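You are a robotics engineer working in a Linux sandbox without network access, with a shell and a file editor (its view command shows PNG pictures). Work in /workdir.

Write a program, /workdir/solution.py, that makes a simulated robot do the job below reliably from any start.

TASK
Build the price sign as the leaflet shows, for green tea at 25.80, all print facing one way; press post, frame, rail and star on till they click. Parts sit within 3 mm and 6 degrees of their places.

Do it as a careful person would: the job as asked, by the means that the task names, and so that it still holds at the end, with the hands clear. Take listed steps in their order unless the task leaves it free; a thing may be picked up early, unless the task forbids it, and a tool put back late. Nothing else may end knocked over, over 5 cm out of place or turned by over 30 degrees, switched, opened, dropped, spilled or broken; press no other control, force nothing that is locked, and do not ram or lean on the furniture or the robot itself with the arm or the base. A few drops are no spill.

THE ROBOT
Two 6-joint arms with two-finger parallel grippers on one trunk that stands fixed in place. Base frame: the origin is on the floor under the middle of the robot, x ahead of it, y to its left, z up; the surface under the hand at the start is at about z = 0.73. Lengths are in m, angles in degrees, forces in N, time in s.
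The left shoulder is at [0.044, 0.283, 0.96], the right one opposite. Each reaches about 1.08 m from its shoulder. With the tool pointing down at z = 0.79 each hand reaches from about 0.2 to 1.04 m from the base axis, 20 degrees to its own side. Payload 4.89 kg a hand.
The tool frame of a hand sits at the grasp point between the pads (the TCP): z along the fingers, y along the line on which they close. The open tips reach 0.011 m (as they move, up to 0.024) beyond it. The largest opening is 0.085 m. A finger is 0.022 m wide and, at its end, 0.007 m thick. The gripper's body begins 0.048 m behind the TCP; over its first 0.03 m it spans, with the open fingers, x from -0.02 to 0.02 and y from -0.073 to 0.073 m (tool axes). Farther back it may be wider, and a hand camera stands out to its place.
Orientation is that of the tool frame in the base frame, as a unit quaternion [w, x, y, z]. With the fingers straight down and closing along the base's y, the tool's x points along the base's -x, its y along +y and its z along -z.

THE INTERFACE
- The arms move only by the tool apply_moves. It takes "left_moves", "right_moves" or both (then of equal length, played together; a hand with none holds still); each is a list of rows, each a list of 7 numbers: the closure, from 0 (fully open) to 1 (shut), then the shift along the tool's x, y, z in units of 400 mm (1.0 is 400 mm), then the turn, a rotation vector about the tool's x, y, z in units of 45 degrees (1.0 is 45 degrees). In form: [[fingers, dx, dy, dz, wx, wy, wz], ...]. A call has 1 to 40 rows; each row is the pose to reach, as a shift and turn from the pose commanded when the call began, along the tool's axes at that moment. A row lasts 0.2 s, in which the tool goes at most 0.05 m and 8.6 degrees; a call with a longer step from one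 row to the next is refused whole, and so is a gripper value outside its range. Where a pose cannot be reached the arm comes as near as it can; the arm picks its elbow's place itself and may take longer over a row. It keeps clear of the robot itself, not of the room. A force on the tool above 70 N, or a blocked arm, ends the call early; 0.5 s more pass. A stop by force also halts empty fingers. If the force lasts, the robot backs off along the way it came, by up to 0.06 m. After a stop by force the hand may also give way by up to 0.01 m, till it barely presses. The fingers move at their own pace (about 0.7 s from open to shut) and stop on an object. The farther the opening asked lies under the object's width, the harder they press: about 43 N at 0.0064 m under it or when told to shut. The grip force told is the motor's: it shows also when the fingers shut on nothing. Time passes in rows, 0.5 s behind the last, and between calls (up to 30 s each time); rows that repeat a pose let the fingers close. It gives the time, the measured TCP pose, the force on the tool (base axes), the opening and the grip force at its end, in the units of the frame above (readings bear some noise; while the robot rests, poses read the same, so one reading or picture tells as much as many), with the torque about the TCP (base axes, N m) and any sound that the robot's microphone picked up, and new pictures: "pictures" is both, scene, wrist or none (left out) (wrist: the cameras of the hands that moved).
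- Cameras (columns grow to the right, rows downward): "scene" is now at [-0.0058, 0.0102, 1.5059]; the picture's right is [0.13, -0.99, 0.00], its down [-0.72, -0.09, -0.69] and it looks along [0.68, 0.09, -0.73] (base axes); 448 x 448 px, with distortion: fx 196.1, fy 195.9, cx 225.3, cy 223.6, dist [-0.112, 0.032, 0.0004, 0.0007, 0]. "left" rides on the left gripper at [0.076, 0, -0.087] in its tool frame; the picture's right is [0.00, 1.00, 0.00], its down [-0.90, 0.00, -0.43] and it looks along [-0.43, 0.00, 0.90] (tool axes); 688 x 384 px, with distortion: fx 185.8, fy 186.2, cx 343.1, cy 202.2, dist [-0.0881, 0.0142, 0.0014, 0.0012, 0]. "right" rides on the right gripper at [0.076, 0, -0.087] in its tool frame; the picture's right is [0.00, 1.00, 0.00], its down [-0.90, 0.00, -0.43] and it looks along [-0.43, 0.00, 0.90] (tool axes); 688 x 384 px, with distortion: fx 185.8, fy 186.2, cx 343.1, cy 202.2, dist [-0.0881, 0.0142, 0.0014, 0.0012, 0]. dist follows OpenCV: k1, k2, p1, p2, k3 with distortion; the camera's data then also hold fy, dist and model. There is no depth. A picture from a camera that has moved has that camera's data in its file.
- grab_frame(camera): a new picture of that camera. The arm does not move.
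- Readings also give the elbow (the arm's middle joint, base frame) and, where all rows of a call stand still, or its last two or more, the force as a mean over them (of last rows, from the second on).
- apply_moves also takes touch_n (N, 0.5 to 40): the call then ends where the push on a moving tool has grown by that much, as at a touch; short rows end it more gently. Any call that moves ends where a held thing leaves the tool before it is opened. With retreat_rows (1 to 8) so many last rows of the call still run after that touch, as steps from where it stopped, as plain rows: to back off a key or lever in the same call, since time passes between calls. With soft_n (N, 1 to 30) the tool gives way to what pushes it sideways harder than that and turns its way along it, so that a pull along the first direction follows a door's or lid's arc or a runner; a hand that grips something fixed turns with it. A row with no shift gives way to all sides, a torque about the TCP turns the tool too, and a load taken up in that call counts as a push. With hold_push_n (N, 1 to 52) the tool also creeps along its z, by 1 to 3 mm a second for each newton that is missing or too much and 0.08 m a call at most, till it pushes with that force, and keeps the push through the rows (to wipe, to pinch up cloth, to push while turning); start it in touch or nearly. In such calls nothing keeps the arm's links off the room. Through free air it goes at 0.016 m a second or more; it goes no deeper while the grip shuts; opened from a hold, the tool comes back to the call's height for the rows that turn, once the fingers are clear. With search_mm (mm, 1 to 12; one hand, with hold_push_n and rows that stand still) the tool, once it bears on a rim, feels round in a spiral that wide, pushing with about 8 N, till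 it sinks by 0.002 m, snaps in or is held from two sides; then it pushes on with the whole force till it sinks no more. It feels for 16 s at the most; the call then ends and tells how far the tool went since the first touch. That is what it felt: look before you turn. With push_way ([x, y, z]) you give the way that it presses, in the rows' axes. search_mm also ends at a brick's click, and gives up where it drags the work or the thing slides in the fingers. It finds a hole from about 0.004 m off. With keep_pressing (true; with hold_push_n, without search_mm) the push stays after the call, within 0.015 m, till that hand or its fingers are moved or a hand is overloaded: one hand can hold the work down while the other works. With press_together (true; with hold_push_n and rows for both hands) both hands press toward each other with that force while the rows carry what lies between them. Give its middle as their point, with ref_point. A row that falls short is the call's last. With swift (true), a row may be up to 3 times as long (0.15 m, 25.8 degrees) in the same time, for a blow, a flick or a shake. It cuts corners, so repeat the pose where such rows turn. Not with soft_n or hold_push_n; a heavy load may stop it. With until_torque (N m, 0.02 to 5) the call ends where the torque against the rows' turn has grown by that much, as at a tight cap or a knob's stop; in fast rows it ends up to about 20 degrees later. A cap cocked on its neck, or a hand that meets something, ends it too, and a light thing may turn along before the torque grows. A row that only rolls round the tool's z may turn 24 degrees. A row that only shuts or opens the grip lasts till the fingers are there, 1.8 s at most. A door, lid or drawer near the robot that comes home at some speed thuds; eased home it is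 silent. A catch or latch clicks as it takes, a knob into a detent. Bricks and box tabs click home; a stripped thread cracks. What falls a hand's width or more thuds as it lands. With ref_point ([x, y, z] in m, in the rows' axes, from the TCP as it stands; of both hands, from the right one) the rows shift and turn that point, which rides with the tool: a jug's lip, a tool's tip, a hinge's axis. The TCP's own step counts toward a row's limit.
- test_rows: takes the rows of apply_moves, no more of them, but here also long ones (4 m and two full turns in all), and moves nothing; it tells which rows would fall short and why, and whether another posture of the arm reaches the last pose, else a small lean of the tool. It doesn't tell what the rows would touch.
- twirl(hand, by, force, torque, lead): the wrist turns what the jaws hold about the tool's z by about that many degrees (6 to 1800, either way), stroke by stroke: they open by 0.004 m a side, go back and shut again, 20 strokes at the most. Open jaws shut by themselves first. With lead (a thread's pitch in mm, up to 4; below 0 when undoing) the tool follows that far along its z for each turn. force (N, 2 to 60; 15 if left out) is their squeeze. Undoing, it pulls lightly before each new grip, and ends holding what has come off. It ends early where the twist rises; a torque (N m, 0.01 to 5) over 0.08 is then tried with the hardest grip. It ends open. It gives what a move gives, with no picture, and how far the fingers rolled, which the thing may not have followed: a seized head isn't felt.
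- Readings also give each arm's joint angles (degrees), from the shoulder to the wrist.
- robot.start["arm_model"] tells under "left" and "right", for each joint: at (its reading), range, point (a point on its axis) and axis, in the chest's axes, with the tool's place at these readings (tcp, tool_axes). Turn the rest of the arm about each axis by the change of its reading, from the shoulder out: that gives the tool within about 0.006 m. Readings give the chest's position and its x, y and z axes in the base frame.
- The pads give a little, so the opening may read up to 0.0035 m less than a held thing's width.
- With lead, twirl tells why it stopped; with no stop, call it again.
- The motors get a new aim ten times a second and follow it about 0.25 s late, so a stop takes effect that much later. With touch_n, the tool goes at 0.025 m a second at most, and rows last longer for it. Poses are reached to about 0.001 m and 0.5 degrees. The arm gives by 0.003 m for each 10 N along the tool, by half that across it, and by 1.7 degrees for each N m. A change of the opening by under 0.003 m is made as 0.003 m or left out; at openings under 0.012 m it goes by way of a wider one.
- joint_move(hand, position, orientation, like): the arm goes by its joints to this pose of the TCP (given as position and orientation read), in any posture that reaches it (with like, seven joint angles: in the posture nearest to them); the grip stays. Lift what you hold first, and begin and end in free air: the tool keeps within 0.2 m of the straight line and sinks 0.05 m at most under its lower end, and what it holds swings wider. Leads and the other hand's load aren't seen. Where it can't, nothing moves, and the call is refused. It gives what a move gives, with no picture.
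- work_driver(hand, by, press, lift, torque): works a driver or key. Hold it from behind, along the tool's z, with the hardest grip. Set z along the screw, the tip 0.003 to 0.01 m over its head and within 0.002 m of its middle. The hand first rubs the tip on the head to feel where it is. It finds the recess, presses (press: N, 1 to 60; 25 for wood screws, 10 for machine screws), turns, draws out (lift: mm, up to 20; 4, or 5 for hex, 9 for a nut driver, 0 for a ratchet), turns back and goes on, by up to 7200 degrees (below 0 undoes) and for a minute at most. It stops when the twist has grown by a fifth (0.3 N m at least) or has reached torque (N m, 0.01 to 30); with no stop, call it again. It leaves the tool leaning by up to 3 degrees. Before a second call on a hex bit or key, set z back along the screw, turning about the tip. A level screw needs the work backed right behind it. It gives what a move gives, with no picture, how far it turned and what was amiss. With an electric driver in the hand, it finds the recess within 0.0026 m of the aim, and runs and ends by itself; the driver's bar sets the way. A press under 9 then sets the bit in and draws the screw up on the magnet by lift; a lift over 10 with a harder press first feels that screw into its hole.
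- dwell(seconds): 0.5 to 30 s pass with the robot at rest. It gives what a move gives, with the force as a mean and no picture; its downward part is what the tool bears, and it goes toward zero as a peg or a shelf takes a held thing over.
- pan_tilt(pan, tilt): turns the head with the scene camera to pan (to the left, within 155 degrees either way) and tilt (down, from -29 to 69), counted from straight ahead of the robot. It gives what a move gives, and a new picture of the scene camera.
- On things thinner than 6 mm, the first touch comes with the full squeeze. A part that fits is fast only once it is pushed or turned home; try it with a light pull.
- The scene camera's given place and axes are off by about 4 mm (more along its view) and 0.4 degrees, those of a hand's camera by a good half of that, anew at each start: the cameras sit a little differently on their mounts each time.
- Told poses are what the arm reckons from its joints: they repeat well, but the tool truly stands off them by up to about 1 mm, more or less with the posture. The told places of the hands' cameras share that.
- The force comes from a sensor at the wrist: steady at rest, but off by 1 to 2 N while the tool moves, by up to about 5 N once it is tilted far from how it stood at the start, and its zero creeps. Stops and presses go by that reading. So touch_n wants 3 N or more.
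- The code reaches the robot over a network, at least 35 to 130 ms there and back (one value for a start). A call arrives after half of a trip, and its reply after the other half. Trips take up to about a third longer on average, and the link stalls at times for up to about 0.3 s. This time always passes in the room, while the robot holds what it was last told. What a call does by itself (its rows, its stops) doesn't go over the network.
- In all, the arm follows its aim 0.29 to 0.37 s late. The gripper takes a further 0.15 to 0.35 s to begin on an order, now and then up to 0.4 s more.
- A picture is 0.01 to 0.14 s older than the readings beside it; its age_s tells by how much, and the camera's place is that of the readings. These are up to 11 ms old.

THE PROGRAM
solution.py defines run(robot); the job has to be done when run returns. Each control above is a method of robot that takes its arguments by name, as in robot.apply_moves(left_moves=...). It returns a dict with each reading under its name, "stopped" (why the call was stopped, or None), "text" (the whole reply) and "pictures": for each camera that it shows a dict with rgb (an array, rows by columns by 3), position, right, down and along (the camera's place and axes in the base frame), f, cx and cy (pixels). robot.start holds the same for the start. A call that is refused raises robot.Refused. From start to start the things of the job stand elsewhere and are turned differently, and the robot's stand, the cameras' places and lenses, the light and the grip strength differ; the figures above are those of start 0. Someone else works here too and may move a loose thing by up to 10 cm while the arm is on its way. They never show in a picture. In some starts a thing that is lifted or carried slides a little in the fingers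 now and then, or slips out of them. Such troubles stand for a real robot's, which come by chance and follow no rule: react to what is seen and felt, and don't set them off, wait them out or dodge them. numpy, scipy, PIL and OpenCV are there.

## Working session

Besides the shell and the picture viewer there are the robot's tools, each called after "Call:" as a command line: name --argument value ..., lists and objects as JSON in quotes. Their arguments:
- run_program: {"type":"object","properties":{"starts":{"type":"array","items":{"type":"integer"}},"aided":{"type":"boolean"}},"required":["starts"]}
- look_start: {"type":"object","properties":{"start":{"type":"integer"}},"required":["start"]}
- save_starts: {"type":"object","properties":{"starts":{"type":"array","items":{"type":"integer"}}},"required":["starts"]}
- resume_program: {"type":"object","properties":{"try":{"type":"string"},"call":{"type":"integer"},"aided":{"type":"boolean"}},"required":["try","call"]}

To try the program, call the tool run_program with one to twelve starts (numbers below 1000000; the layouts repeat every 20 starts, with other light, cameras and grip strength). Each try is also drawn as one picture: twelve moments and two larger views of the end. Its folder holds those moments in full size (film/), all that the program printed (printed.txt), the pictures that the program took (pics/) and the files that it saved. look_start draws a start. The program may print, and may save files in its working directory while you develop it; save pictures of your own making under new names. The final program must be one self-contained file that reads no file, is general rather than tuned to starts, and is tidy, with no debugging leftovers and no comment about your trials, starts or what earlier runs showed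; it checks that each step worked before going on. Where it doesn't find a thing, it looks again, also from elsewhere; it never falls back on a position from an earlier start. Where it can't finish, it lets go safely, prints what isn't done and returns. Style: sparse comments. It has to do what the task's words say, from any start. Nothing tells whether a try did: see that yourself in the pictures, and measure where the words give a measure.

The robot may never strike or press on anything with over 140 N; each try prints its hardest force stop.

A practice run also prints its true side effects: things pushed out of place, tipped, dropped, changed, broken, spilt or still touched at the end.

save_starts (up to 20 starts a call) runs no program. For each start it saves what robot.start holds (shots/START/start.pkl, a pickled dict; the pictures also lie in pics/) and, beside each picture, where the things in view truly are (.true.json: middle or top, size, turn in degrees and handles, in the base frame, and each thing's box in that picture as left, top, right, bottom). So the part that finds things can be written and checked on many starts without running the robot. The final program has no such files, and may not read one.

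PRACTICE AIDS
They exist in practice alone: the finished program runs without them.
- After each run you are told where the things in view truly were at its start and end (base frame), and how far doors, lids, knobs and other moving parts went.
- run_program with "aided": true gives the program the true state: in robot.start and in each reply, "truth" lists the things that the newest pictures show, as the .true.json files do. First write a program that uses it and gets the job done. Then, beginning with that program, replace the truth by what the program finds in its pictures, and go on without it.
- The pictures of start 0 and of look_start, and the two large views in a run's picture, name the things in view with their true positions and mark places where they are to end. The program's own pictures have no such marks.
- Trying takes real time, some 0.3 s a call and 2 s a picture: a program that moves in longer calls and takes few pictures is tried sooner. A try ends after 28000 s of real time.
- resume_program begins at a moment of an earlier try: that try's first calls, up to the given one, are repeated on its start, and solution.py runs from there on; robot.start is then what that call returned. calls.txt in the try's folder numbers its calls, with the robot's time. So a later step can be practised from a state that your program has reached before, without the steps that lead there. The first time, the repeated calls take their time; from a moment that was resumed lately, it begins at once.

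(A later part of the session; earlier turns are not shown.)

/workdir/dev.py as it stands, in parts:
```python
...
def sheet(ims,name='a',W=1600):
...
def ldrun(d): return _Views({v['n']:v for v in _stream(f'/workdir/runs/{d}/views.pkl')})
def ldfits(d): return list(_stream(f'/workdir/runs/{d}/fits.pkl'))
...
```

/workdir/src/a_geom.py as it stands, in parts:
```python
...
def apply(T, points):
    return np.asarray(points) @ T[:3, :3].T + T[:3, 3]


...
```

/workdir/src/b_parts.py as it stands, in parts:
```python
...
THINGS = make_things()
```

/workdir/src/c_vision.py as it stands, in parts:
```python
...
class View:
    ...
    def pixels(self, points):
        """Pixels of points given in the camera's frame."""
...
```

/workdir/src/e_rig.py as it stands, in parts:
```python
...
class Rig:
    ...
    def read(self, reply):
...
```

```bash
cd /workdir && cat dbg.py build.sh lg.sh ed.py dev.py
```

```text
# ================= development only =================
import pickle as _pk, time as _tm, base64 as _b64, zlib as _zl, traceback as _tb
np.set_printoptions(precision=2, suppress=True, linewidth=200)
_D = dict(n=0, calls=0, job=None, t0=_tm.time(), truth={})
_NAMES={'foot':'sign foot','post':'sign post','frame':'sign frame','rail':'top rail','card':'green tea card','star':'orange star','full rack':'tile rack','tile rack':'tile rack','star rack':'post rack','card rack':'card rack','frame rest':'frame rest',
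 '2':'figure two tile','5':'figure five tile','8':'figure eight tile','0':'figure zero tile','3':'figure three tile','6':'figure six tile','9':'figure nine tile','.':'point tile','yuan':'white currency tile'}
def LOG(*a):
    with open('log.txt', 'a') as f: print('[%d]' % _D['calls'], *a, file=f)
def _six(T): return untwist(T) * np.r_[[1e3] * 3, [57.3] * 3]
def _state(j): return {k: v for k, v in vars(j).items() if k not in ('robot', 'arms', 'reply', 'heard', 'room')} | {'room': vars(j.room)}
def _plain(o):
    if isinstance(o, View): return ('View', getattr(o, 'n', -1))
    return o
class _Robot:
    def __init__(s, r): s.r, s.start, s.Refused = r, r.start, r.Refused
    def __getattr__(s, k):
        def call(**kw):
            _D['calls'] += 1
            out = getattr(s.r, k)(**kw)
            for t in out.get('truth') or []:
                if isinstance(t, dict):
                    o = _D['truth'].get(t['name'])
                    if o and np.abs(np.array(o['centre']) - t['centre']).max() > 0.004 and t['name'] not in [_NAMES[h[0]] for h in _D['job'].held.values() if h]:
                        LOG('TRUTH moved', t['name'], o['centre'], o['yaw'], '->', t['centre'], t['yaw'], t['tilt'])
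                    _D['truth'][t['name']] = t
            extra = {a: b for a, b in out.items() if 'hear' in a and b}
            if (out.get('stopped') and 'as was asked' not in out['stopped']) or any(extra.values()) or 'short' in out['text'] or 'hold_push_n' in kw:
                LOG('   reply', {a: b for a, b in kw.items() if 'moves' not in a}, out['stopped'], [l for l in out['text'].split('\n') if l.split(':')[0] not in out][:3], extra)
            _D['last'] = out
            return out
        return call
def _wrap(cls, name, after=None, before=None):
    old = getattr(cls, name)
    def new(self, *a, **k):
        if before: before(self, *a, **k)
        try: r = old(self, *a, **k)
        except Trouble as e:
            LOG('TROUBLE in', name, e); raise
        if after: after(self, r, *a, **k)
        return r
    setattr(cls, name, new)
def _view(self, v, camera, picture):
    v.n = _D['n']; _D['n'] += 1
    d = dict(vars(v), hidden=vars(v.hidden), rgb=None, raw=cv2.imencode('.png', picture['rgb'])[1], gains=np.median(self.tints[camera], axis=0) if self.tints[camera] else 1.0,
             poses=dict(self.poses), held=dict(self.held), tools=dict(self.tool), call=_D['calls'])
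    with open('views.pkl', 'ab') as f: _pk.dump(d, f)
_wrap(Rig, 'view', _view)
_adjust = adjust
def adjust(items, *a, **k):
    x, q = _adjust(items, *a, **k)
    names = [next((n for n, t in THINGS.items() if t.shape is s), '?') for _, s, _ in items]
    if not _D.get('quiet'):
        LOG('  fit', ' '.join('%s@%d:%.2f' % (n, v.n, k) for n, (v, _, _), k in zip(names, items, q)), *(np.round(c * np.r_[[1e3] * 3, [57.3] * 3], 1) for c in x.reshape(-1, 6)))
    with open('fits.pkl', 'ab') as f: _pk.dump([(v.n, n, g(0 * x), g(x)) for n, (v, _, g) in zip(names, items)], f)
    _D['q'] = q
    return x, q
def _where(j, name):
    if name not in j.poses: return 'none'
    T = j.poses[name]; b = THINGS[name].solid; c = apply(T, ((b.c - b.h).min(0) + (b.c + b.h).max(0)) / 2)
    t = _D['truth'].get(_NAMES.get(name))
    return '%s yaw %.1f lean %.1f' % (np.round(c * 1e3, 1), heading(T), lean(T)) + (' truth %s %s' % (t['centre'], t['yaw']) if t else '')
_wrap(Bench, 'search', lambda s, r, name, *a, **k: (_D.update(quiet=0), LOG('search', name, r, getattr(s, 'scores', ''), _where(s, name))), lambda s, *a, **k: _D.update(quiet=1))
_wrap(Bench, 'refit', lambda s, r, name, *a, **k: LOG('refit', name, r, _where(s, name)))
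_wrap(Bench, 'calibrate', lambda s, r, h: LOG('calibrate', h, r, _where(s, 'foot')))
_wrap(Bench, 'read_tiles', lambda s, r, h: LOG('read', r, [(m, np.round(s.poses[m][:2, 3], 2)) for m in PRICE if m in s.poses]))
_wrap(Job, 'plan', lambda s, r, name, *a, **k: LOG('plan', name, r and (r[0], 'cost %.2f' % r[1].cost, r[1].T[:3, 3] * 1e3, r[1].T[:3, 0], r[2])))
_wrap(Job, 'take', lambda s, r, name, hand, *a, **k: LOG('took', name, 'width %.1f' % (s.width[hand] * 1e3), s.force[hand]))
_wrap(Rig, 'travel'); _wrap(Job, 'insert'); _wrap(Job, 'close_up'); _wrap(Job, 'restage')
def _save(j, tag):
    LOG('=====', tag, 'robot t', j.reply.get('time'), 'real %.0f' % (_tm.time() - _D['t0']))
    _pk.dump((_D['calls'], _D['n'], _state(j)), open('state_%s.pkl' % tag, 'wb'))
_wrap(Job, 'mount_part', None, lambda s, step: _save(s, step.name))
def _note(self, what, step, hand, goal):
    LOG(what, step.name, 'off goal', (self.tool[hand][:3, 3] - goal[:3, 3]) * 1e3, 'force', self.force[hand], 'width %.1f' % (self.width[hand] * 1e3), bool(self.reply['stopped']))
Job.note = _note
def _restore(j):
    if not RESUME: return False
    _D['calls'], _D['n'], st = _pk.loads(_zl.decompress(_b64.b64decode(RESUME)))
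    room = st.pop('room'); vars(j).update(st); vars(j.room).update(room); j.read(j.robot.start)
    return True
_init = Rig.__init__
def _newinit(self, robot):
    _init(self, _Robot(robot)); _D['job'] = self; _restore(self)
Rig.__init__ = _newinit
_run = run
def run(robot):
    try: _run(robot)
    except Exception:
        LOG(_tb.format_exc()); print(_tb.format_exc()[-600:])
    _save(_D['job'], 'end')
#!/bin/bash
# build.sh final | build.sh [state.pkl]
cd /workdir
cat src/[a-z]_*.py > solution.py
[ "$1" = final ] && exit
python3 - "$1" >> solution.py <<'P'
import sys,zlib,base64,pickle
f=sys.argv[1]
print('\nRESUME=%r'%(base64.b64encode(zlib.compress(open(f,'rb').read())).decode() if f else ''))
if f: print('call',pickle.load(open(f,'rb'))[0],file=sys.stderr)
P
cat dbg.py >> solution.py
#!/bin/bash
# lg.sh run-dir-glob pattern
for d in /workdir/runs/$1; do echo "## $(basename $d)"; grep -E "$2" $d/log.txt | cut -c1-${3:-200}; done
def sub(p,*pairs):
    s=open(p).read()
    for a,b in zip(pairs[::2],pairs[1::2]):
        assert s.count(a)==1,(p,s.count(a),a)
        s=s.replace(a,b)
    open(p,'w').write(s)
def cut(p,a,b,new):
    s=open(p).read(); i=s.index(a); k=s.index(b,i) if b else len(s); open(p,'w').write(s[:i]+new+s[k:])
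import glob,pickle,json,time,sys
src=''.join(open(f).read() for f in sorted(glob.glob('/workdir/src/[a-y]_*.py')))
exec(compile(src,'src','exec'),globals())
np.set_printoptions(precision=4,suppress=True,linewidth=170)
def q2T(p,q): return pose(p,Rotation.from_quat([q[1],q[2],q[3],q[0]]).as_matrix())
def picT(p):
    u,_,vt=np.linalg.svd(np.array([p['right'],p['down'],p['along']]).T); return pose(p['position'],u@vt)
def ldv(f,hand='left',corr=np.eye(4)):
    d=pickle.load(open(f,'rb')); p=d['pic']; l=d['last']
    tool=q2T(l[hand+'_position'],l[hand+'_orientation'])
    hid=hand_boxes(l[hand+'_width'],False).at(tool) if 'hand_boxes' in globals() else None
    v=View(p,picT(p)@corr,hand,tool,hid); v.raw=p['rgb']; v.truth=d['truth']; return v
def draw(v,things,sc=3,crop=None,gam=0.7,boxes=None,pad=15,sets=None):
    im=cv2.resize((255*(getattr(v,'raw',v.rgb)/255.)**gam).astype(np.uint8),None,fx=sc,fy=sc,interpolation=cv2.INTER_CUBIC)
    al=[]
    for s,T in things:
        e=Edges(v,s,inv(v.T)@T,Boxes(),2); al.append(e.uv)
        _,w=e.match(np.zeros(len(e.p)),0.7) if len(e.p) else (0,[])
        for uv,o,ww in zip(e.uv,e.outline,w):
            cv2.circle(im,tuple(np.round(((uv+.5)*sc-.5)*8).astype(int)),8,((0,255,255) if o else (255,255,0)) if ww>0.25 else (0,0,255),-1,cv2.LINE_AA,3)
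    if boxes is not None:
        for c,h,R in zip(boxes.c,boxes.h,boxes.R):
            for k in range(3):
                t,a,b=np.roll(np.eye(3),-k,axis=0)
                for n in (a+b,a-b,b-a,-a-b):
                    P=c+(h*(n+np.linspace(-1,1,12)[:,None]*t))@R.T
                    P=P[apply(inv(v.T),P)[:,2]>0.01]
                    if len(P)>1: cv2.polylines(im,[np.clip((v.project(P)+.5)*sc-.5,-9000,9000).astype(np.int32)],False,(255,0,255),1)
    if crop=='auto':
        a=np.concatenate(al)
        crop=[*np.maximum(a.min(0)-pad,0),*(a.max(0)+pad)] if len(a) else None
    if crop is not None: im=im[int(crop[1]*sc):int(crop[3]*sc),int(crop[0]*sc):int(crop[2]*sc)]
    return im
def sheet(ims,name='a',W=1600):
    rows=[[]]
    for i in ims:
        i=i[:,:W]
        if sum(j.shape[1]+4 for j in rows[-1])+i.shape[1]>W and rows[-1]: rows.append([])
        rows[-1].append(i)
    out=[]
    for r in rows:
        H=max(i.shape[0] for i in r)+4; a=np.hstack([cv2.copyMakeBorder(i,0,H-i.shape[0],0,4,0) for i in r]); out.append(a)
    W=max(a.shape[1] for a in out)
    cv2.imwrite(f'/workdir/v/{name}.png',np.vstack([cv2.copyMakeBorder(a,0,0,0,W-a.shape[1],0) for a in out])[:,:,::-1])
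def edge_report(shape,items,minn=6):
    # per straight edge: best shift along its two normals, in mm
    keys={}
    for v,C in items:
        e=Edges(v,shape,C,Boxes(),3)
        if not len(e.p): continue
        g,w=e.match(np.zeros(len(e.p)),1.2)
        for j,i in enumerate(e.index):
            p=shape.p[i]; t=shape.t[i]; k=(tuple(np.round((p-t*(p@t))*1000,1)+0.),tuple(np.round(t,2)+0.))
            J=[((v.pixels(apply(C,p+1e-3*n))-e.uv[j])@e.n[j]) for n in (shape.n1[i],shape.n2[i])]
            keys.setdefault(k,[shape.n1[i],shape.n2[i],[]])[2].append((*J,g[j],w[j]))
    for k,(n1,n2,r) in sorted(keys.items(),key=lambda a:(a[0][1],a[0][0])):
        r=np.array(r); w=r[:,3]
        if w.sum()<minn: continue
        H=r[:,:2].T@(r[:,:2]*w[:,None])+np.eye(2)*0.3; d=np.linalg.solve(H,r[:,:2].T@(w*r[:,2])); sd=np.sqrt(np.diag(np.linalg.inv(H)))*0.6
        print('xyz'[int(np.argmax(np.abs(k[1])))],np.array(k[0]),'->',np.round(np.array(k[0])+d[0]*n1+d[1]*n2,1),'sd',np.round(np.abs(sd[0]*n1+sd[1]*n2),1),'n',int(w.sum()),'/',len(w))
def rect(v,T,ax,val,ur,vr,res=0.25,gam=0.7,tick=10,flip=False):
    # plane of T's frame: ax = 'xz' etc, the third coordinate = val (mm)
    a=np.arange(ur[0],ur[1],res); b=np.arange(vr[1],vr[0],-res)
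    P=np.full((len(b),len(a),3),float(val)); P[...,'xyz'.index(ax[0])]=a[None]; P[...,'xyz'.index(ax[1])]=b[:,None]
    m=v.project(apply(T,P*MM)).astype(np.float32)
    im=cv2.remap((255*(getattr(v,'raw',v.rgb)/255.)**gam).astype(np.uint8),m[...,0],m[...,1],cv2.INTER_CUBIC)
    if tick:
        for u in np.arange(np.ceil(ur[0]/tick)*tick,ur[1],tick):
            x=int(round((u-ur[0])/res))
            if u%(2*tick)==0 or tick/res>30: cv2.putText(im,'%d'%u,(x-8,10),0,0.35,(255,255,0),1)
            for w in np.arange(np.ceil(vr[0]/tick)*tick,vr[1],tick):
                y=int(round((vr[1]-w)/res)); cv2.drawMarker(im,(x,y),(0,255,255),0,3)
        for w in np.arange(np.ceil(vr[0]/tick)*tick,vr[1],tick): cv2.putText(im,'%d'%w,(0,int((vr[1]-w)/res)+3),0,0.35,(255,255,0),1)
    return im
def rawfit(shape,T,vs,spread=[.003]*3+[.02]*3,reach=8,others=None):
    x,q,C,_=adjust([(v,shape,(lambda x,v=v: inv(v.T)@T@twist(x))) for v in vs],spread,others,reach); return T@twist(x),q
def mkview(d):
    v=View.__new__(View); v.__dict__.update(d); b=Boxes(); b.__dict__.update(d['hidden']); v.hidden=b; v.rgb=v.rgb.astype(np.float32); return v
def ldsurvey(f):
    vs,ext=pickle.load(open(f,'rb')); return [mkview(d) for d in vs],ext
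NAMES={'foot':'sign foot','post':'sign post','frame':'sign frame','rail':'top rail','card':'green tea card','star':'orange star','full rack':'tile rack','tile rack':'tile rack','star rack':'post rack','card rack':'card rack','frame rest':'frame rest',
 '2':'figure two tile','5':'figure five tile','8':'figure eight tile','0':'figure zero tile','3':'figure three tile','6':'figure six tile','9':'figure nine tile','.':'point tile','yuan':'white currency tile'}
def centre(name,T):
    b=THINGS[name].solid; lo,hi=(b.c-b.h).min(0),(b.c+b.h).max(0); return apply(T,(lo+hi)/2)
def _stream(f):
    with open(f,'rb') as h:
        while True:
            try: yield pickle.load(h)
            except EOFError: return
class _Views(dict):
    def __getitem__(s,n):
        d=dict.__getitem__(s,n)
        if isinstance(d,dict):
            raw=cv2.imdecode(d['raw'],1); d=mkview(dict(d,raw=raw,rgb=cv2.GaussianBlur((raw*d['gains']).astype(np.float32),(0,0),0.6))); s[n]=d
        return d
def ldrun(d): return _Views({v['n']:v for v in _stream(f'/workdir/runs/{d}/views.pkl')})
def ldfits(d): return list(_stream(f'/workdir/runs/{d}/fits.pkl'))
def ldjob(d,tag,start=None):
    class R: pass
    R.start=pickle.load(open(f'/workdir/shots/{int(d.split("start")[1])%20}/start.pkl','rb'))
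    j=Job(R); _,_,st=pickle.load(open(f'/workdir/runs/{d}/state_{tag}.pkl','rb')); room=st.pop('room'); vars(j).update(st); vars(j.room).update(room); return j
def six(T): return np.round(untwist(T)*np.r_[[1e3]*3,[57.3]*3],2)
def showfit(run,ns,sc=3,name='a',pad=25,which=-1):
    V=ldrun(run); F=ldfits(run); ims=[]
    for n in ns:
        fs=[f for f in F if any(i[0]==n for i in f)]
        v=V[n]
        ims.append(draw(v,[(THINGS[nm].shape,v.T@C) for k,nm,_,C in fs[which] if k==n],sc,'auto',pad=pad) if fs else draw(v,[],1))
    sheet(ims,name)
```

```bash
cd /workdir && ls runs | tail -12; ls runs/012_start9; ls runs/012_start9/film; cat runs/012_start9/printed.txt | head -20; ./lg.sh '012_start9' 'reply|touch|push|hover|=====|TROUBLE|plan|took' 190 | head -120
```

```text
009_start4
009_start5
009_start6
009_start7
009_start8
009_start9
010_start8
011_start8
012_start1
012_start2
012_start3
012_start9
calls.txt
film
film.png
fits.pkl
log.txt
pics
printed.txt
solution.py
state_..pkl
state_0.pkl
state_2.pkl
state_5.pkl
state_8.pkl
state_card.pkl
state_end.pkl
state_frame.pkl
state_post.pkl
state_rail.pkl
state_star.pkl
state_yuan.pkl
views.pkl
00_0s.png
01_23s.png
02_58s.png
03_90s.png
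04_155s.png
05_188s.png
06_235s.png
07_278s.png
08_349s.png
09_432s.png
10_509s.png
11_612s.png
[]
## 012_start9
[17] plan foot ('left', 'cost 0.00', array([-0.  , -0.  , 40.15]), array([-0., -1., -0.]), 0)
[26] took foot width 30.7 [  0.5   0.3 -15. ]
[55] ===== post robot t 110.7 real 120
[55] plan post None
[55] plan post ('left', 'cost 0.00', array([-16.96,   0.  ,  69.18]), array([0.71, 0.  , 0.71]), 0)
[55] plan post None
[55] plan post None
[55] plan post ('left', 'cost 0.00', array([-16.96,   0.  ,  69.18]), array([0.71, 0.  , 0.71]), 0)
[55] plan post None
[55] plan post ('left', 'cost 0.50', array([-18.21,   0.  ,  65.94]), array([0.57, 0.  , 0.82]), 0)
[55] plan post None
[55] plan post ('right', 'cost 0.00', array([-16.96,   0.  ,  69.18]), array([0.71, 0.  , 0.71]), 0)
[55] plan post None
[55] plan post ('left', 'cost 0.50', array([-18.21,   0.  ,  65.94]), array([0.57, 0.  , 0.82]), 0)
[55] plan post None
[55] plan post ('right', 'cost 0.00', array([-16.96,   0.  ,  69.18]), array([0.71, 0.  , 0.71]), 0)
[55] plan post None
[55] plan post ('left', 'cost 1.00', array([-18.67,   0.  ,  62.27]), array([0.42, 0.  , 0.91]), 0)
[55] plan post None
[55] plan post ('right', 'cost 0.00', array([-16.96,   0.  ,  69.18]), array([0.71, 0.  , 0.71]), 0)
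[55] plan post None
[55] plan post ('left', 'cost 0.00', array([-16.96,   0.  ,  69.18]), array([0.71, 0.  , 0.71]), 0)
[55] plan post None
[55] plan post ('right', 'cost 1.00', array([-18.67,   0.  ,  62.27]), array([0.42, 0.  , 0.91]), 0)
[55] plan post None
[55] plan post ('right', 'cost 1.30', array([-18.67,   0.  ,  62.27]), array([-0.42,  0.  , -0.91]), 3)
[55] plan post None
[55] plan post ('left', 'cost 0.50', array([-18.21,   0.  ,  65.94]), array([0.57, 0.  , 0.82]), 0)
[55] plan post None
[55] plan post ('left', 'cost 1.00', array([-18.67,   0.  ,  62.27]), array([0.42, 0.  , 0.91]), 0)
[55] plan post None
[55] plan post ('left', 'cost 0.00', array([-16.96,   0.  ,  69.18]), array([0.71, 0.  , 0.71]), 0)
[55] plan post None
[55] plan post ('left', 'cost 0.50', array([-18.21,   0.  ,  65.94]), array([0.57, 0.  , 0.82]), 0)
[55] plan post None
[55] plan post ('left', 'cost 0.50', array([-18.21,   0.  ,  65.94]), array([0.57, 0.  , 0.82]), 0)
[55] plan post None
[55] plan post None
[55] plan post ('left', 'cost 0.00', array([-16.96,   0.  ,  69.18]), array([0.71, 0.  , 0.71]), 0)
[55] plan post None
[55] plan post ('right', 'cost 0.00', array([-16.96,   0.  ,  69.18]), array([0.71, 0.  , 0.71]), 0)
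[55] plan post None
[55] plan post ('left', 'cost 0.00', array([-16.96,   0.  ,  69.18]), array([0.71, 0.  , 0.71]), 0)
[55] plan post None
[55] plan post ('right', 'cost 0.00', array([-16.96,   0.  ,  69.18]), array([0.71, 0.  , 0.71]), 0)
[55] plan post None
[55] plan post ('left', 'cost 0.00', array([-16.96,   0.  ,  69.18]), array([0.71, 0.  , 0.71]), 0)
[55] plan post None
[55] plan post ('right', 'cost 0.80', array([-18.21,   0.  ,  65.94]), array([-0.57,  0.  , -0.82]), 2)
[55] plan post None
[55] plan post ('right', 'cost 0.00', array([-16.96,   0.  ,  69.18]), array([0.71, 0.  , 0.71]), 0)
[55] plan post None
[55] plan post ('right', 'cost 0.00', array([-16.96,   0.  ,  69.18]), array([0.71, 0.  , 0.71]), 0)
[55] plan post None
[55] plan post ('left', 'cost 0.00', array([-16.96,   0.  ,  69.18]), array([0.71, 0.  , 0.71]), 0)
[55] plan post None
[55] plan post ('right', 'cost 0.00', array([-16.96,   0.  ,  69.18]), array([0.71, 0.  , 0.71]), 0)
[55] plan post None
[55] plan post ('left', 'cost 0.00', array([-16.96,   0.  ,  69.18]), array([0.71, 0.  , 0.71]), 0)
[55] plan post None
[55] plan post ('left', 'cost 0.30', array([-16.96,   0.  ,  69.18]), array([-0.71,  0.  , -0.71]), 2)
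[55] plan post None
[55] TROUBLE in restage no way to take the post
[63] plan post None
[63] plan post ('left', 'cost 0.00', array([-16.96,   0.  ,  69.18]), array([0.71, 0.  , 0.71]), 0)
[63] plan post ('left', 'cost 0.00', array([-17.3,   0. ,  40. ]), array([0., 0., 1.]), 0)
[72] took post width 19.9 [ 0.5  0.7 -0.9]
[78] plan post ('left', 'cost 0.00', array([-16.96,   0.  ,  69.18]), array([0.71, 0.  , 0.71]), 0)
[88] took post width 19.9 [ 0.1 -0.3  0. ]
[95] hover post off goal [0.34 0.05 0.25] force [0.5 0.8 0. ] width 19.9 False
[99] touch post off goal [ 0.24  0.45 -0.75] force [0.5 0.6 1.1] width 19.9 True
[100]    reply {'hold_push_n': 15, 'push_way': [-0.7092938320622296, -0.002305397070624798, 0.7049091749600257]} None [] {'heard': 'snap'}
[100] pushed 15 post off goal [ 0.54  0.95 -2.15] force [ 1.   2.2 12. ] width 19.9 False
[103] ===== frame robot t 220.2 real 276
[103] plan frame ('left', 'cost 0.00', array([-0. , 14. , 92.3]), array([1., 0., 0.]), 0)
[113] took frame width 16.1 [ 0.2  0.2 -2.6]
[120] hover frame off goal [-0.34 -0.22  0.8 ] force [-0.1  0.8 -1.6] width 15.6 False
[124] touch frame off goal [ 0.26 -0.32  1.3 ] force [ 0.1  0.1 -1.9] width 15.6 True
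[125]    reply {'hold_push_n': 15, 'push_way': [0.005969743301038057, 0.006029740721148992, 0.9999640015479337]} None [] {}
[125] pushed 15 frame off goal [ 0.46 -0.82  1.  ] force [-2.4  1.9 13.7] width 15.6 False
[126]    reply {'hold_push_n': 22, 'push_way': [0.005989790357337494, 0.002029928952486663, 0.9999800006999756]} None [] {}
[126] pushed 22 frame off goal [ 0.46 -1.02  0.9 ] force [-3.4  2.3 20.5] width 15.6 False
[127]    reply {'hold_push_n': 32, 'push_way': [0.005989790357337494, 0.002029928952486663, 0.9999800006999756]} None [] {'heard': 'snap'}
[127] pushed 32 frame off goal [ 0.56 -0.92 -0.2 ] force [-7.4  2.  30. ] width 15.6 False
[130] ===== . robot t 258.8 real 320
[130] plan . ('right', 'cost 0.00', array([-0. ,  0. , 64.3]), array([1., 0., 0.]), 0)
[139] took . width 6.0 [-0.5 -0.1 -0.7]
[148] hover . off goal [-0.24 -0.19 -0.71] force [-0.2 -0.3 -0.1] width 6.0 False
[152] touch . off goal [-0.14 -0.39 -1.01] force [ 0.7 -0.9  0.9] width 6.0 True
[155] ===== 2 robot t 300.2 real 367
[155] plan 2 ('right', 'cost 0.40', array([ 8. ,  0. , 64.3]), array([1., 0., 0.]), 0)
[165] took 2 width 6.0 [-0.1 -0.6  0.2]
[172] hover 2 off goal [0.59 0.1  0.41] force [-0.1 -0.3  0. ] width 6.0 False
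[176] touch 2 off goal [ 0.19 -0.5  -0.69] force [ 0.2 -0.4  1.1] width 6.0 True
[179] ===== 5 robot t 337.3 real 406
[179] plan 5 ('right', 'cost 0.00', array([-0. ,  0. , 64.3]), array([1., 0., 0.]), 0)
[189] took 5 width 6.0 [-0.4 -0.1 -0.1]
[196] hover 5 off goal [ 0.11 -0.   -0.48] force [ 0.  -0.3  0. ] width 6.0 False
[200] touch 5 off goal [ 0.31 -0.   -0.58] force [ 0.1 -0.6  1.2] width 6.0 True
[203] ===== 8 robot t 374.0 real 444
[203] plan 8 ('right', 'cost 0.00', array([-0. ,  0. , 64.3]), array([1., 0., 0.]), 0)
[213] took 8 width 6.0 [-0.4 -0.1 -0.6]
[220] hover 8 off goal [-0.26  0.07 -0.43] force [-0.2  0.   0. ] width 6.0 False
[224] touch 8 off goal [ 0.44  0.17 -0.53] force [0.8 0.2 0.5] width 6.0 True
[227] ===== 0 robot t 408.6 real 481
[227] plan 0 ('right', 'cost 0.00', array([-0. ,  0. , 64.3]), array([1., 0., 0.]), 0)
[237] took 0 width 6.0 [-0.3  0.  -0.5]
[244] hover 0 off goal [-0.06 -0.36 -0.84] force [ 0.3 -0.2  0.2] width 6.0 False
[248] touch 0 off goal [-0.16 -0.06 -0.74] force [ 0.2 -0.2  0.9] width 6.0 True
[251] ===== yuan robot t 443.6 real 518
[251] plan yuan ('right', 'cost 0.40', array([-8. ,  0. , 64.3]), array([1., 0., 0.]), 0)
[261] took yuan width 6.0 [ 0.2 -0.1 -0.4]
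[268] hover yuan off goal [ 0.55 -0.24 -0.09] force [ 0.  -0.3  0.3] width 6.0 False
[272] touch yuan off goal [-0.15  0.56  0.61] force [0.3 0.3 0.6] width 6.0 True
[275] ===== card robot t 478.7 real 558
[275] plan card ('left', 'cost 0.00', array([-0. ,  0. , 62.3]), array([1., 0., 0.]), 0)
[284] took card width 4.0 [ 0.4  0.6 -0.7]
[293] hover card off goal [-0.68  0.52  0.29] force [ 0.5  0.4 -0.3] width 4.0 False
[297] touch card off goal [ 0.22 -0.18 -0.11] force [0.8 0.5 0.7] width 4.0 True
```

View /workdir/start0/pics/000_scene.png

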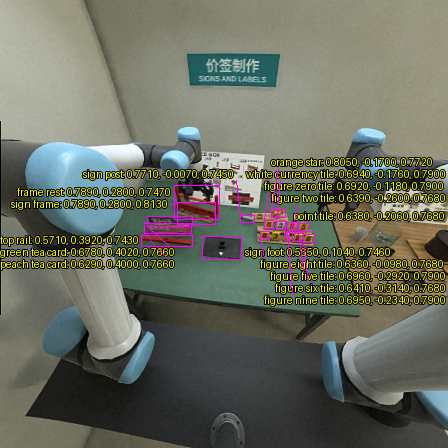

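View /workdir/runs/012_start9/film.png

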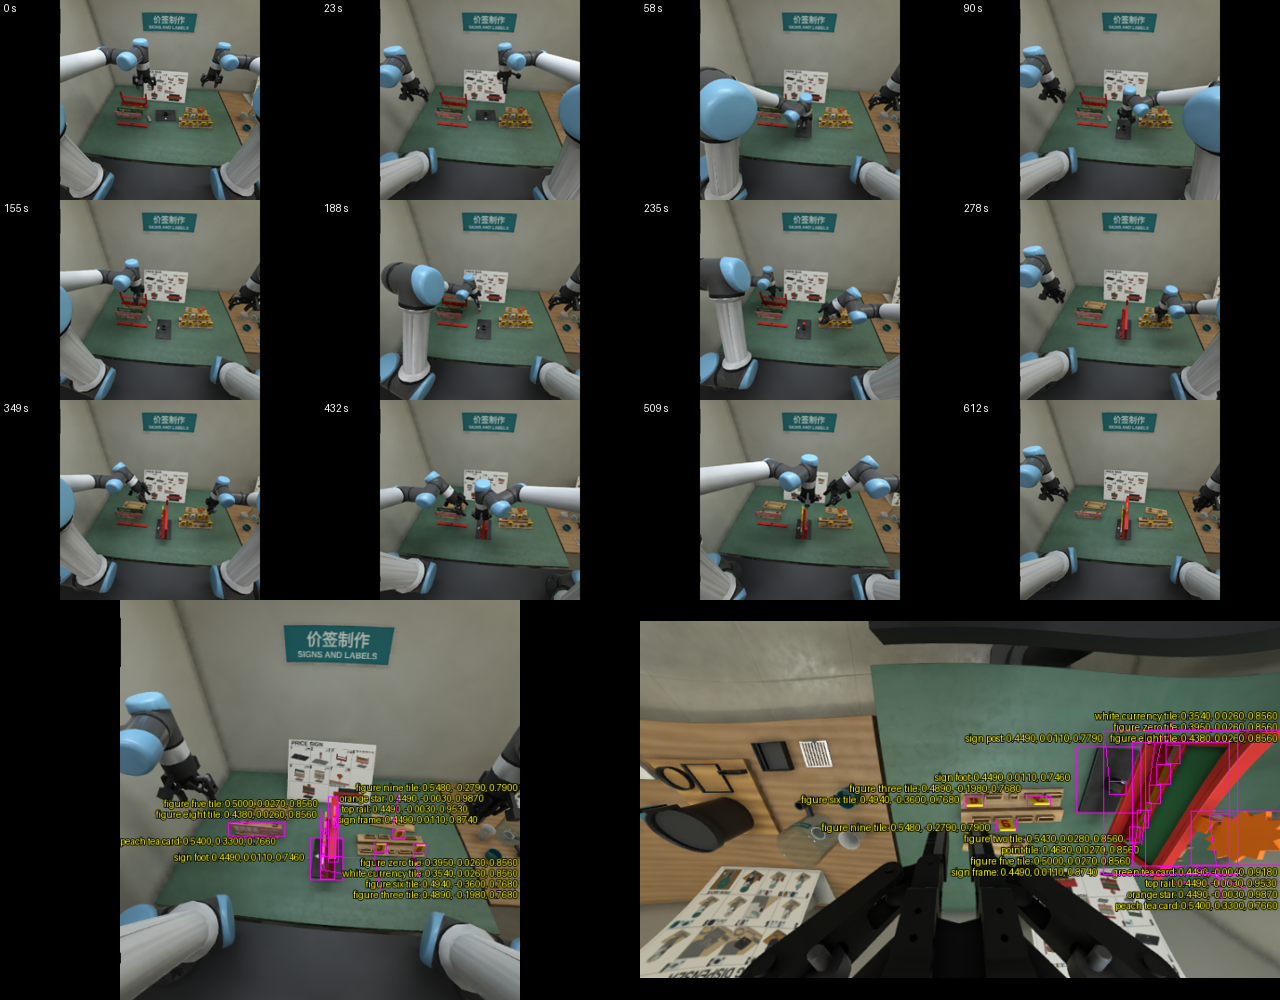

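```bash
cd /workdir && ./lg.sh '012_start9' 'reply|touch|push|hover|=====|TROUBLE|took|fit ' 220 | tail -32; ./lg.sh '012_start[13]' 'post' 220 | grep -v plan | head -60
```

```text
[293]   fit card@84:0.53 frame@84:0.82 card@85:0.74 frame@85:0.80 [-0.1  0.2  0.   0.2  0.2 -0. ] [-0.2  0.2 -0.7  0.1 -0.2  0. ] [0.2 0.1 0.6 0.  0.  0. ]
[293] hover card off goal [-0.68  0.52  0.29] force [ 0.5  0.4 -0.3] width 4.0 False
[297] touch card off goal [ 0.22 -0.18 -0.11] force [0.8 0.5 0.7] width 4.0 True
[300] ===== rail robot t 521.4 real 615
[303]   fit rail@87:0.90 [ 1.1 -1.3  0.4 -0.6 -1.4 -0.1]
[303] refit rail True [463.5 278.  743.5] yaw -91.1 lean 0.8 truth [0.464, 0.278, 0.743] 89.0
[306]   fit rail@87:0.89 rail@88:0.91 [ 0.2  0.6 -0.1 -0.4 -0.5 -0.2]
[306] refit rail True [463.7 278.7 743.4] yaw -91.3 lean 0.3 truth [0.464, 0.278, 0.743] 89.0
[310] took rail width 23.2 [ 0.6  0.8 -1.6]
[314]   fit rail@89:0.76 frame@89:nan rail@90:0.92 frame@90:0.78 [ 0.1  0.  -0.5  0.1  0.   0.3] [ 0.6  0.5 -0.   0.  -0.   0.2] [ 0.4 -0.2  0.4  0.   0.   0. ]
[317]   fit rail@91:0.78 frame@91:0.48 rail@92:0.91 frame@92:0.84 [ 0.1 -0.4  0.1  0.   0.2  0.2] [-0.5  0.1  0.  -0.1  0.1  0. ] [ 0.3 -0.   0.2  0.   0.   0. ]
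[317] hover rail off goal [-0.27  0.4   0.09] force [ 0.5  0.5 -0.2] width 23.2 False
[321] touch rail off goal [-0.37 -0.    2.99] force [0.1 1.3 1.1] width 23.2 True
[322]    reply {'hold_push_n': 15, 'push_way': [0.0039879322051525135, 0.0040119317971594485, 0.9999840002719956]} None [] {}
[322] pushed 15 rail off goal [-0.17 -0.1   2.79] force [-1.4  2.5 13.9] width 23.2 False
[323]    reply {'hold_push_n': 22, 'push_way': [0.0039879322051525135, 0.0040119317971594485, 0.9999840002719956]} None [] {}
[323] pushed 22 rail off goal [ 0.03 -0.3   2.59] force [-2.7  3.3 22.9] width 23.2 False
[324]    reply {'hold_push_n': 32, 'push_way': [0.0039879322051525135, 0.0040119317971594485, 0.9999840002719956]} None [] {'heard': 'snap'}
[324] pushed 32 rail off goal [-0.27 -0.    2.09] force [-4.2  4.6 32.4] width 23.2 False
[327] ===== star robot t 562.7 real 667
[329]   fit star@94:0.51 [ 1.2  3.3  1.9  0.1 -0.6  0.1]
[329] refit star True [ 649.6 -316.1  772.1] yaw -97.9 lean 0.3 truth [0.648, -0.316, 0.772] -98.0
[332]   fit star@94:0.55 star@95:0.54 [-1.5  0.2  1.9 -0.1 -0.3 -0.1]
[332] refit star True [ 648.1 -316.   774. ] yaw -98.1 lean 0.6 truth [0.648, -0.316, 0.772] -98.0
[336] took star width 6.0 [-0.5 -0.3 -0.2]
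[342]   fit star@96:0.51 frame@96:0.45 rail@96:0.65 star@97:0.76 frame@97:0.68 rail@97:0.81 [-0.3  1.4  1.7 -0.  -0.1 -0.3] [ 1.   1.   9.2  0.1 -0.9  0.4] [-0.1  0.1  0.2 -0.  -0.  -0. ]
[345]   fit star@98:0.53 frame@98:0.61 rail@98:0.70 star@99:0.78 frame@99:0.71 rail@99:0.83 [ 0.2  0.2  0.3  0.3 -0.   0. ] [-0.4  0.1  0.6  0.2 -0.3 -0.1] [-0.1  0.2  0.2 -0.  -0.   0. ]
[345] hover star off goal [ 0.1   0.53 -0.03] force [-0.2  0.1 -0.1] width 6.0 False
[349] touch star off goal [0.5  0.03 1.87] force [-0.4 -0.4  1.9] width 6.0 True
[350]    reply {'hold_push_n': 15, 'push_way': [-0.019948548901040117, -0.0160572221005766, 0.9996720567341848]} None [] {'heard': 'snap'}
[350] pushed 15 star off goal [0.5  0.23 0.57] force [-1.4 -1.  14.2] width 6.0 False
[355] ===== end robot t 612.0 real 720
## 012_start1
[17] search post True [1.05 0.89 0.94 0.74] [ 613.2 -254.6  746.7] yaw -150.7 lean 89.2 truth [0.618, -0.255, 0.74] -17.0
[55] ===== post robot t 109.2 real 111
[57]   fit post@19:0.39 [ 1.4 -1.6 -2.5  0.6  0.7  0.9]
[57] refit post True [ 614.6 -256.1  744.1] yaw -179.4 lean 88.4 truth [0.618, -0.255, 0.74] -17.0
[60]   fit post@19:0.48 post@20:0.52 [ 2.4  1.6 -3.4 -0.4 -0.4 -0.3]
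[60] refit post True [ 617.  -254.5  740.8] yaw -163.7 lean 88.9 truth [0.618, -0.255, 0.74] -17.0
[64] took post width 20.0 [-0.1 -0.5  0. ]
[72]   fit post@21:0.56 [ 0.8  2.1 -1.1  0.8 -0.1 -0. ]
[72] refit post True [ 664.1 -357.9  738.9] yaw 86.4 lean 90.1 truth [0.665, -0.36, 0.74] 0.0
[75]   fit post@21:0.53 post@22:0.84 [ 0.5 -1.3  1.7  0.2  0.6 -0.2]
[75] refit post True [ 664.6 -359.2  740.6] yaw 116.2 lean 89.5 truth [0.665, -0.36, 0.74] 0.0
[79] took post width 20.0 [-0.3 -1.2 -1.8]
[84]   fit post@23:0.29 foot@23:0.98 post@24:0.65 foot@24:0.92 [ 0.4  0.1  0.7  0.1  0.  -0.1] [-0.6 -0.4 -0.  -0.1 -0.3 -0.3] [ 0.3 -0.  -1.  -0.  -0.  -0.1]
[87]   fit post@25:0.31 foot@25:0.98 post@26:0.63 foot@26:0.94 [ 0.1 -0.1  0.1  0.   0.  -0.1] [-0.1 -0.4  0.1  0.   0.1 -0.1] [ 0.3  0.2 -1.1 -0.1 -0.  -0.1]
[87] hover post off goal [ 0.05  0.14 -0.61] force [ 2.1 -1.6  0. ] width 20.0 False
[91] touch post off goal [-0.45  0.14 -0.51] force [ 2.2 -1.3  0.9] width 20.0 True
[92] pushed 15 post off goal [ 0.35  0.54 -1.01] force [ 1.5 -1.4 14.1] width 20.0 False
[93] pushed 22 post off goal [ 0.35  0.14 -1.91] force [-1.1 -2.8 20.4] width 20.0 False
[112]   fit frame@30:0.66 foot@30:0.85 post@30:nan frame@31:0.76 foot@31:0.72 post@31:0.41 [-0.5 -0.5  0.  -0.1  0.   0.1] [ 0.7 -0.2 -1.1  0.4  0.2 -0.1] [0.1 0.3 0.3 0.  0.  0. ]
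[115]   fit frame@32:0.76 foot@32:0.42 post@32:nan frame@33:0.73 foot@33:0.76 post@33:0.07 [ 0.1 -0.2  0.1 -0.1 -0.   0. ] [-0.1 -0.2 -0.3  0.2 -0.   0.1] [ 0.   0.4 -0.   0.   0.   0. ]
## 012_start3
[17] search post True [1.1  1.   0.86 0.95] [848.8 132.8 745.3] yaw -52.4 lean 89.8 truth [0.849, 0.133, 0.74] 76.0
[55] ===== post robot t 107.8 real 113
[58]   fit post@19:0.40 [-0.7  0.1 -1.8  0.2 -0.6  1. ]
[58] refit post True [848.  133.  743.6] yaw -26.9 lean 90.3 truth [0.849, 0.133, 0.74] 76.0
[61]   fit post@19:0.40 post@20:0.50 [ 1.3 -0.1 -2.2  0.2  0.2  0.2]
[61] refit post True [849.3 132.9 741.4] yaw -23.0 lean 90.3 truth [0.849, 0.133, 0.74] 76.0
[65] took post width 20.0 [ 0.2  0.2 -1.9]
[69]   fit post@21:0.44 foot@21:0.95 post@22:0.31 foot@22:0.88 [ 1.1  0.5  0.2 -0.   0.  -0.1] [-0.5  0.6  0.4  0.  -2.8  0.1] [-0.9  0.3 -0.4 -0.1 -0.1  0. ]
[72]   fit post@23:0.37 foot@23:0.97 post@24:0.31 foot@24:0.90 [ 0.   0.  -0.1 -0.   0.  -0. ] [-0.4  0.  -0.5 -0.1 -1.6 -0.2] [-0.8  0.3 -0.4 -0.1 -0.1  0. ]
[72] hover post off goal [ 0.21  0.54 -0.16] force [-1.5  3.6 -0.5] width 20.0 False
[75]   fit post@25:0.38 foot@25:0.97 post@26:0.33 foot@26:0.91 [-0.1 -0.1 -0.2 -0.   0.  -0. ] [-0.   0.1 -0.4 -0.1 -1.4 -0.2] [-0.8  0.2 -0.2 -0.1 -0.1  0. ]
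[75] hover post off goal [0.45 0.6  1.15] force [-1.3  4.  -0.9] width 20.0 False
[79] touch post off goal [-0.15  0.2  19.55] force [-1.4  3.9  0.5] width 20.0 True
[80] pushed 15 post off goal [ 1.15  0.1  18.95] force [-0.3  4.7 15.6] width 20.0 False
[81] pushed 22 post off goal [ 1.55 -0.   18.75] force [-0.3  5.1 22.4] width 20.0 False
[82] TRUTH moved sign post [0.422, 0.119, 0.8] 0.0 -> [0.467, 0.1, 0.763] 73.0 111
[86] top touch post off goal [ 0.09  0.23 -3.41] force [ 0.  -0.4  0.6] width 0.0 False
[87] top 25 post off goal [ -0.31  -0.27 -27.61] force [0.  0.1 0. ] width 0.0 False
[88] top 35 post off goal [ -0.51  -0.17 -51.31] force [-0.3 -0.2  0.1] width 0.0 False
[89] top 45 post off goal [ -0.01  -0.07 -57.31] force [ 0.5 -0.5  0.2] width 0.0 True
[90] top 52 post off goal [ -0.01  -0.17 -57.51] force [-10.1   6.2  51.8] width 0.0 False
[106]   fit frame@30:0.61 foot@30:0.71 post@30:nan frame@31:0.71 foot@31:0.75 post@31:0.00 [-0.7 -0.6  0.6 -0.1 -0.   0.1] [0.7 0.  0.7 0.1 0.3 0.2] [-0.2  0.6  0.6  0.  -0.   0. ]
[109]   fit frame@32:0.63 foot@32:0.39 post@32:nan frame@33:0.73 foot@33:0.75 post@33:0.03 [-0.2  0.2  0.4 -0.1  0.   0.1] [ 0.1 -0.  -0.1 -0.2 -0.2 -0. ] [-0.1  0.7  0.9 -0.  -0.   0. ]
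[115] TRUTH moved sign post [0.473, 0.097, 0.762] 73.0 -> [0.478, 0.095, 0.751] 74.0 90
```

```bash
cd /workdir && cat > t2.py <<'E'
exec(open('dev.py').read())
ims=[]
for run,ns in (('012_start3',(21,22,24)),('012_start1',(23,24,26)),('012_start9',None),('011_start8',None)):
    V=ldrun(run); F=ldfits(run)
    if ns is None:
        fs=[f for f in F if {i[1] for i in f}=={'post','foot'}]
        ns=(fs[0][0][0],fs[0][-1][0],fs[-1][-1][0])
    for n in ns:
        v=V[n]; f=[f for f in F if any(i[0]==n for i in f)][0]
        C=[i[2] for i in f if i[0]==n and i[1]=='post'][0]
        uv=v.pixels(apply(C,THINGS['post'].shape.p)); c=(uv.min(0)+uv.max(0))/2; s=max(np.ptp(uv,axis=0).max()/2+14,40)
        x0,y0=int(max(c[0]-s,0)),int(max(c[1]-s,0))
        im=(255*(v.raw[y0:int(c[1]+s),x0:int(c[0]+s)]/255.)**0.7).astype(np.uint8)
        ims.append(cv2.resize(im,(260,260),interpolation=cv2.INTER_CUBIC))
sheet(ims,W=1600)
E
python3 t2.py
```

```text
(no output)
```

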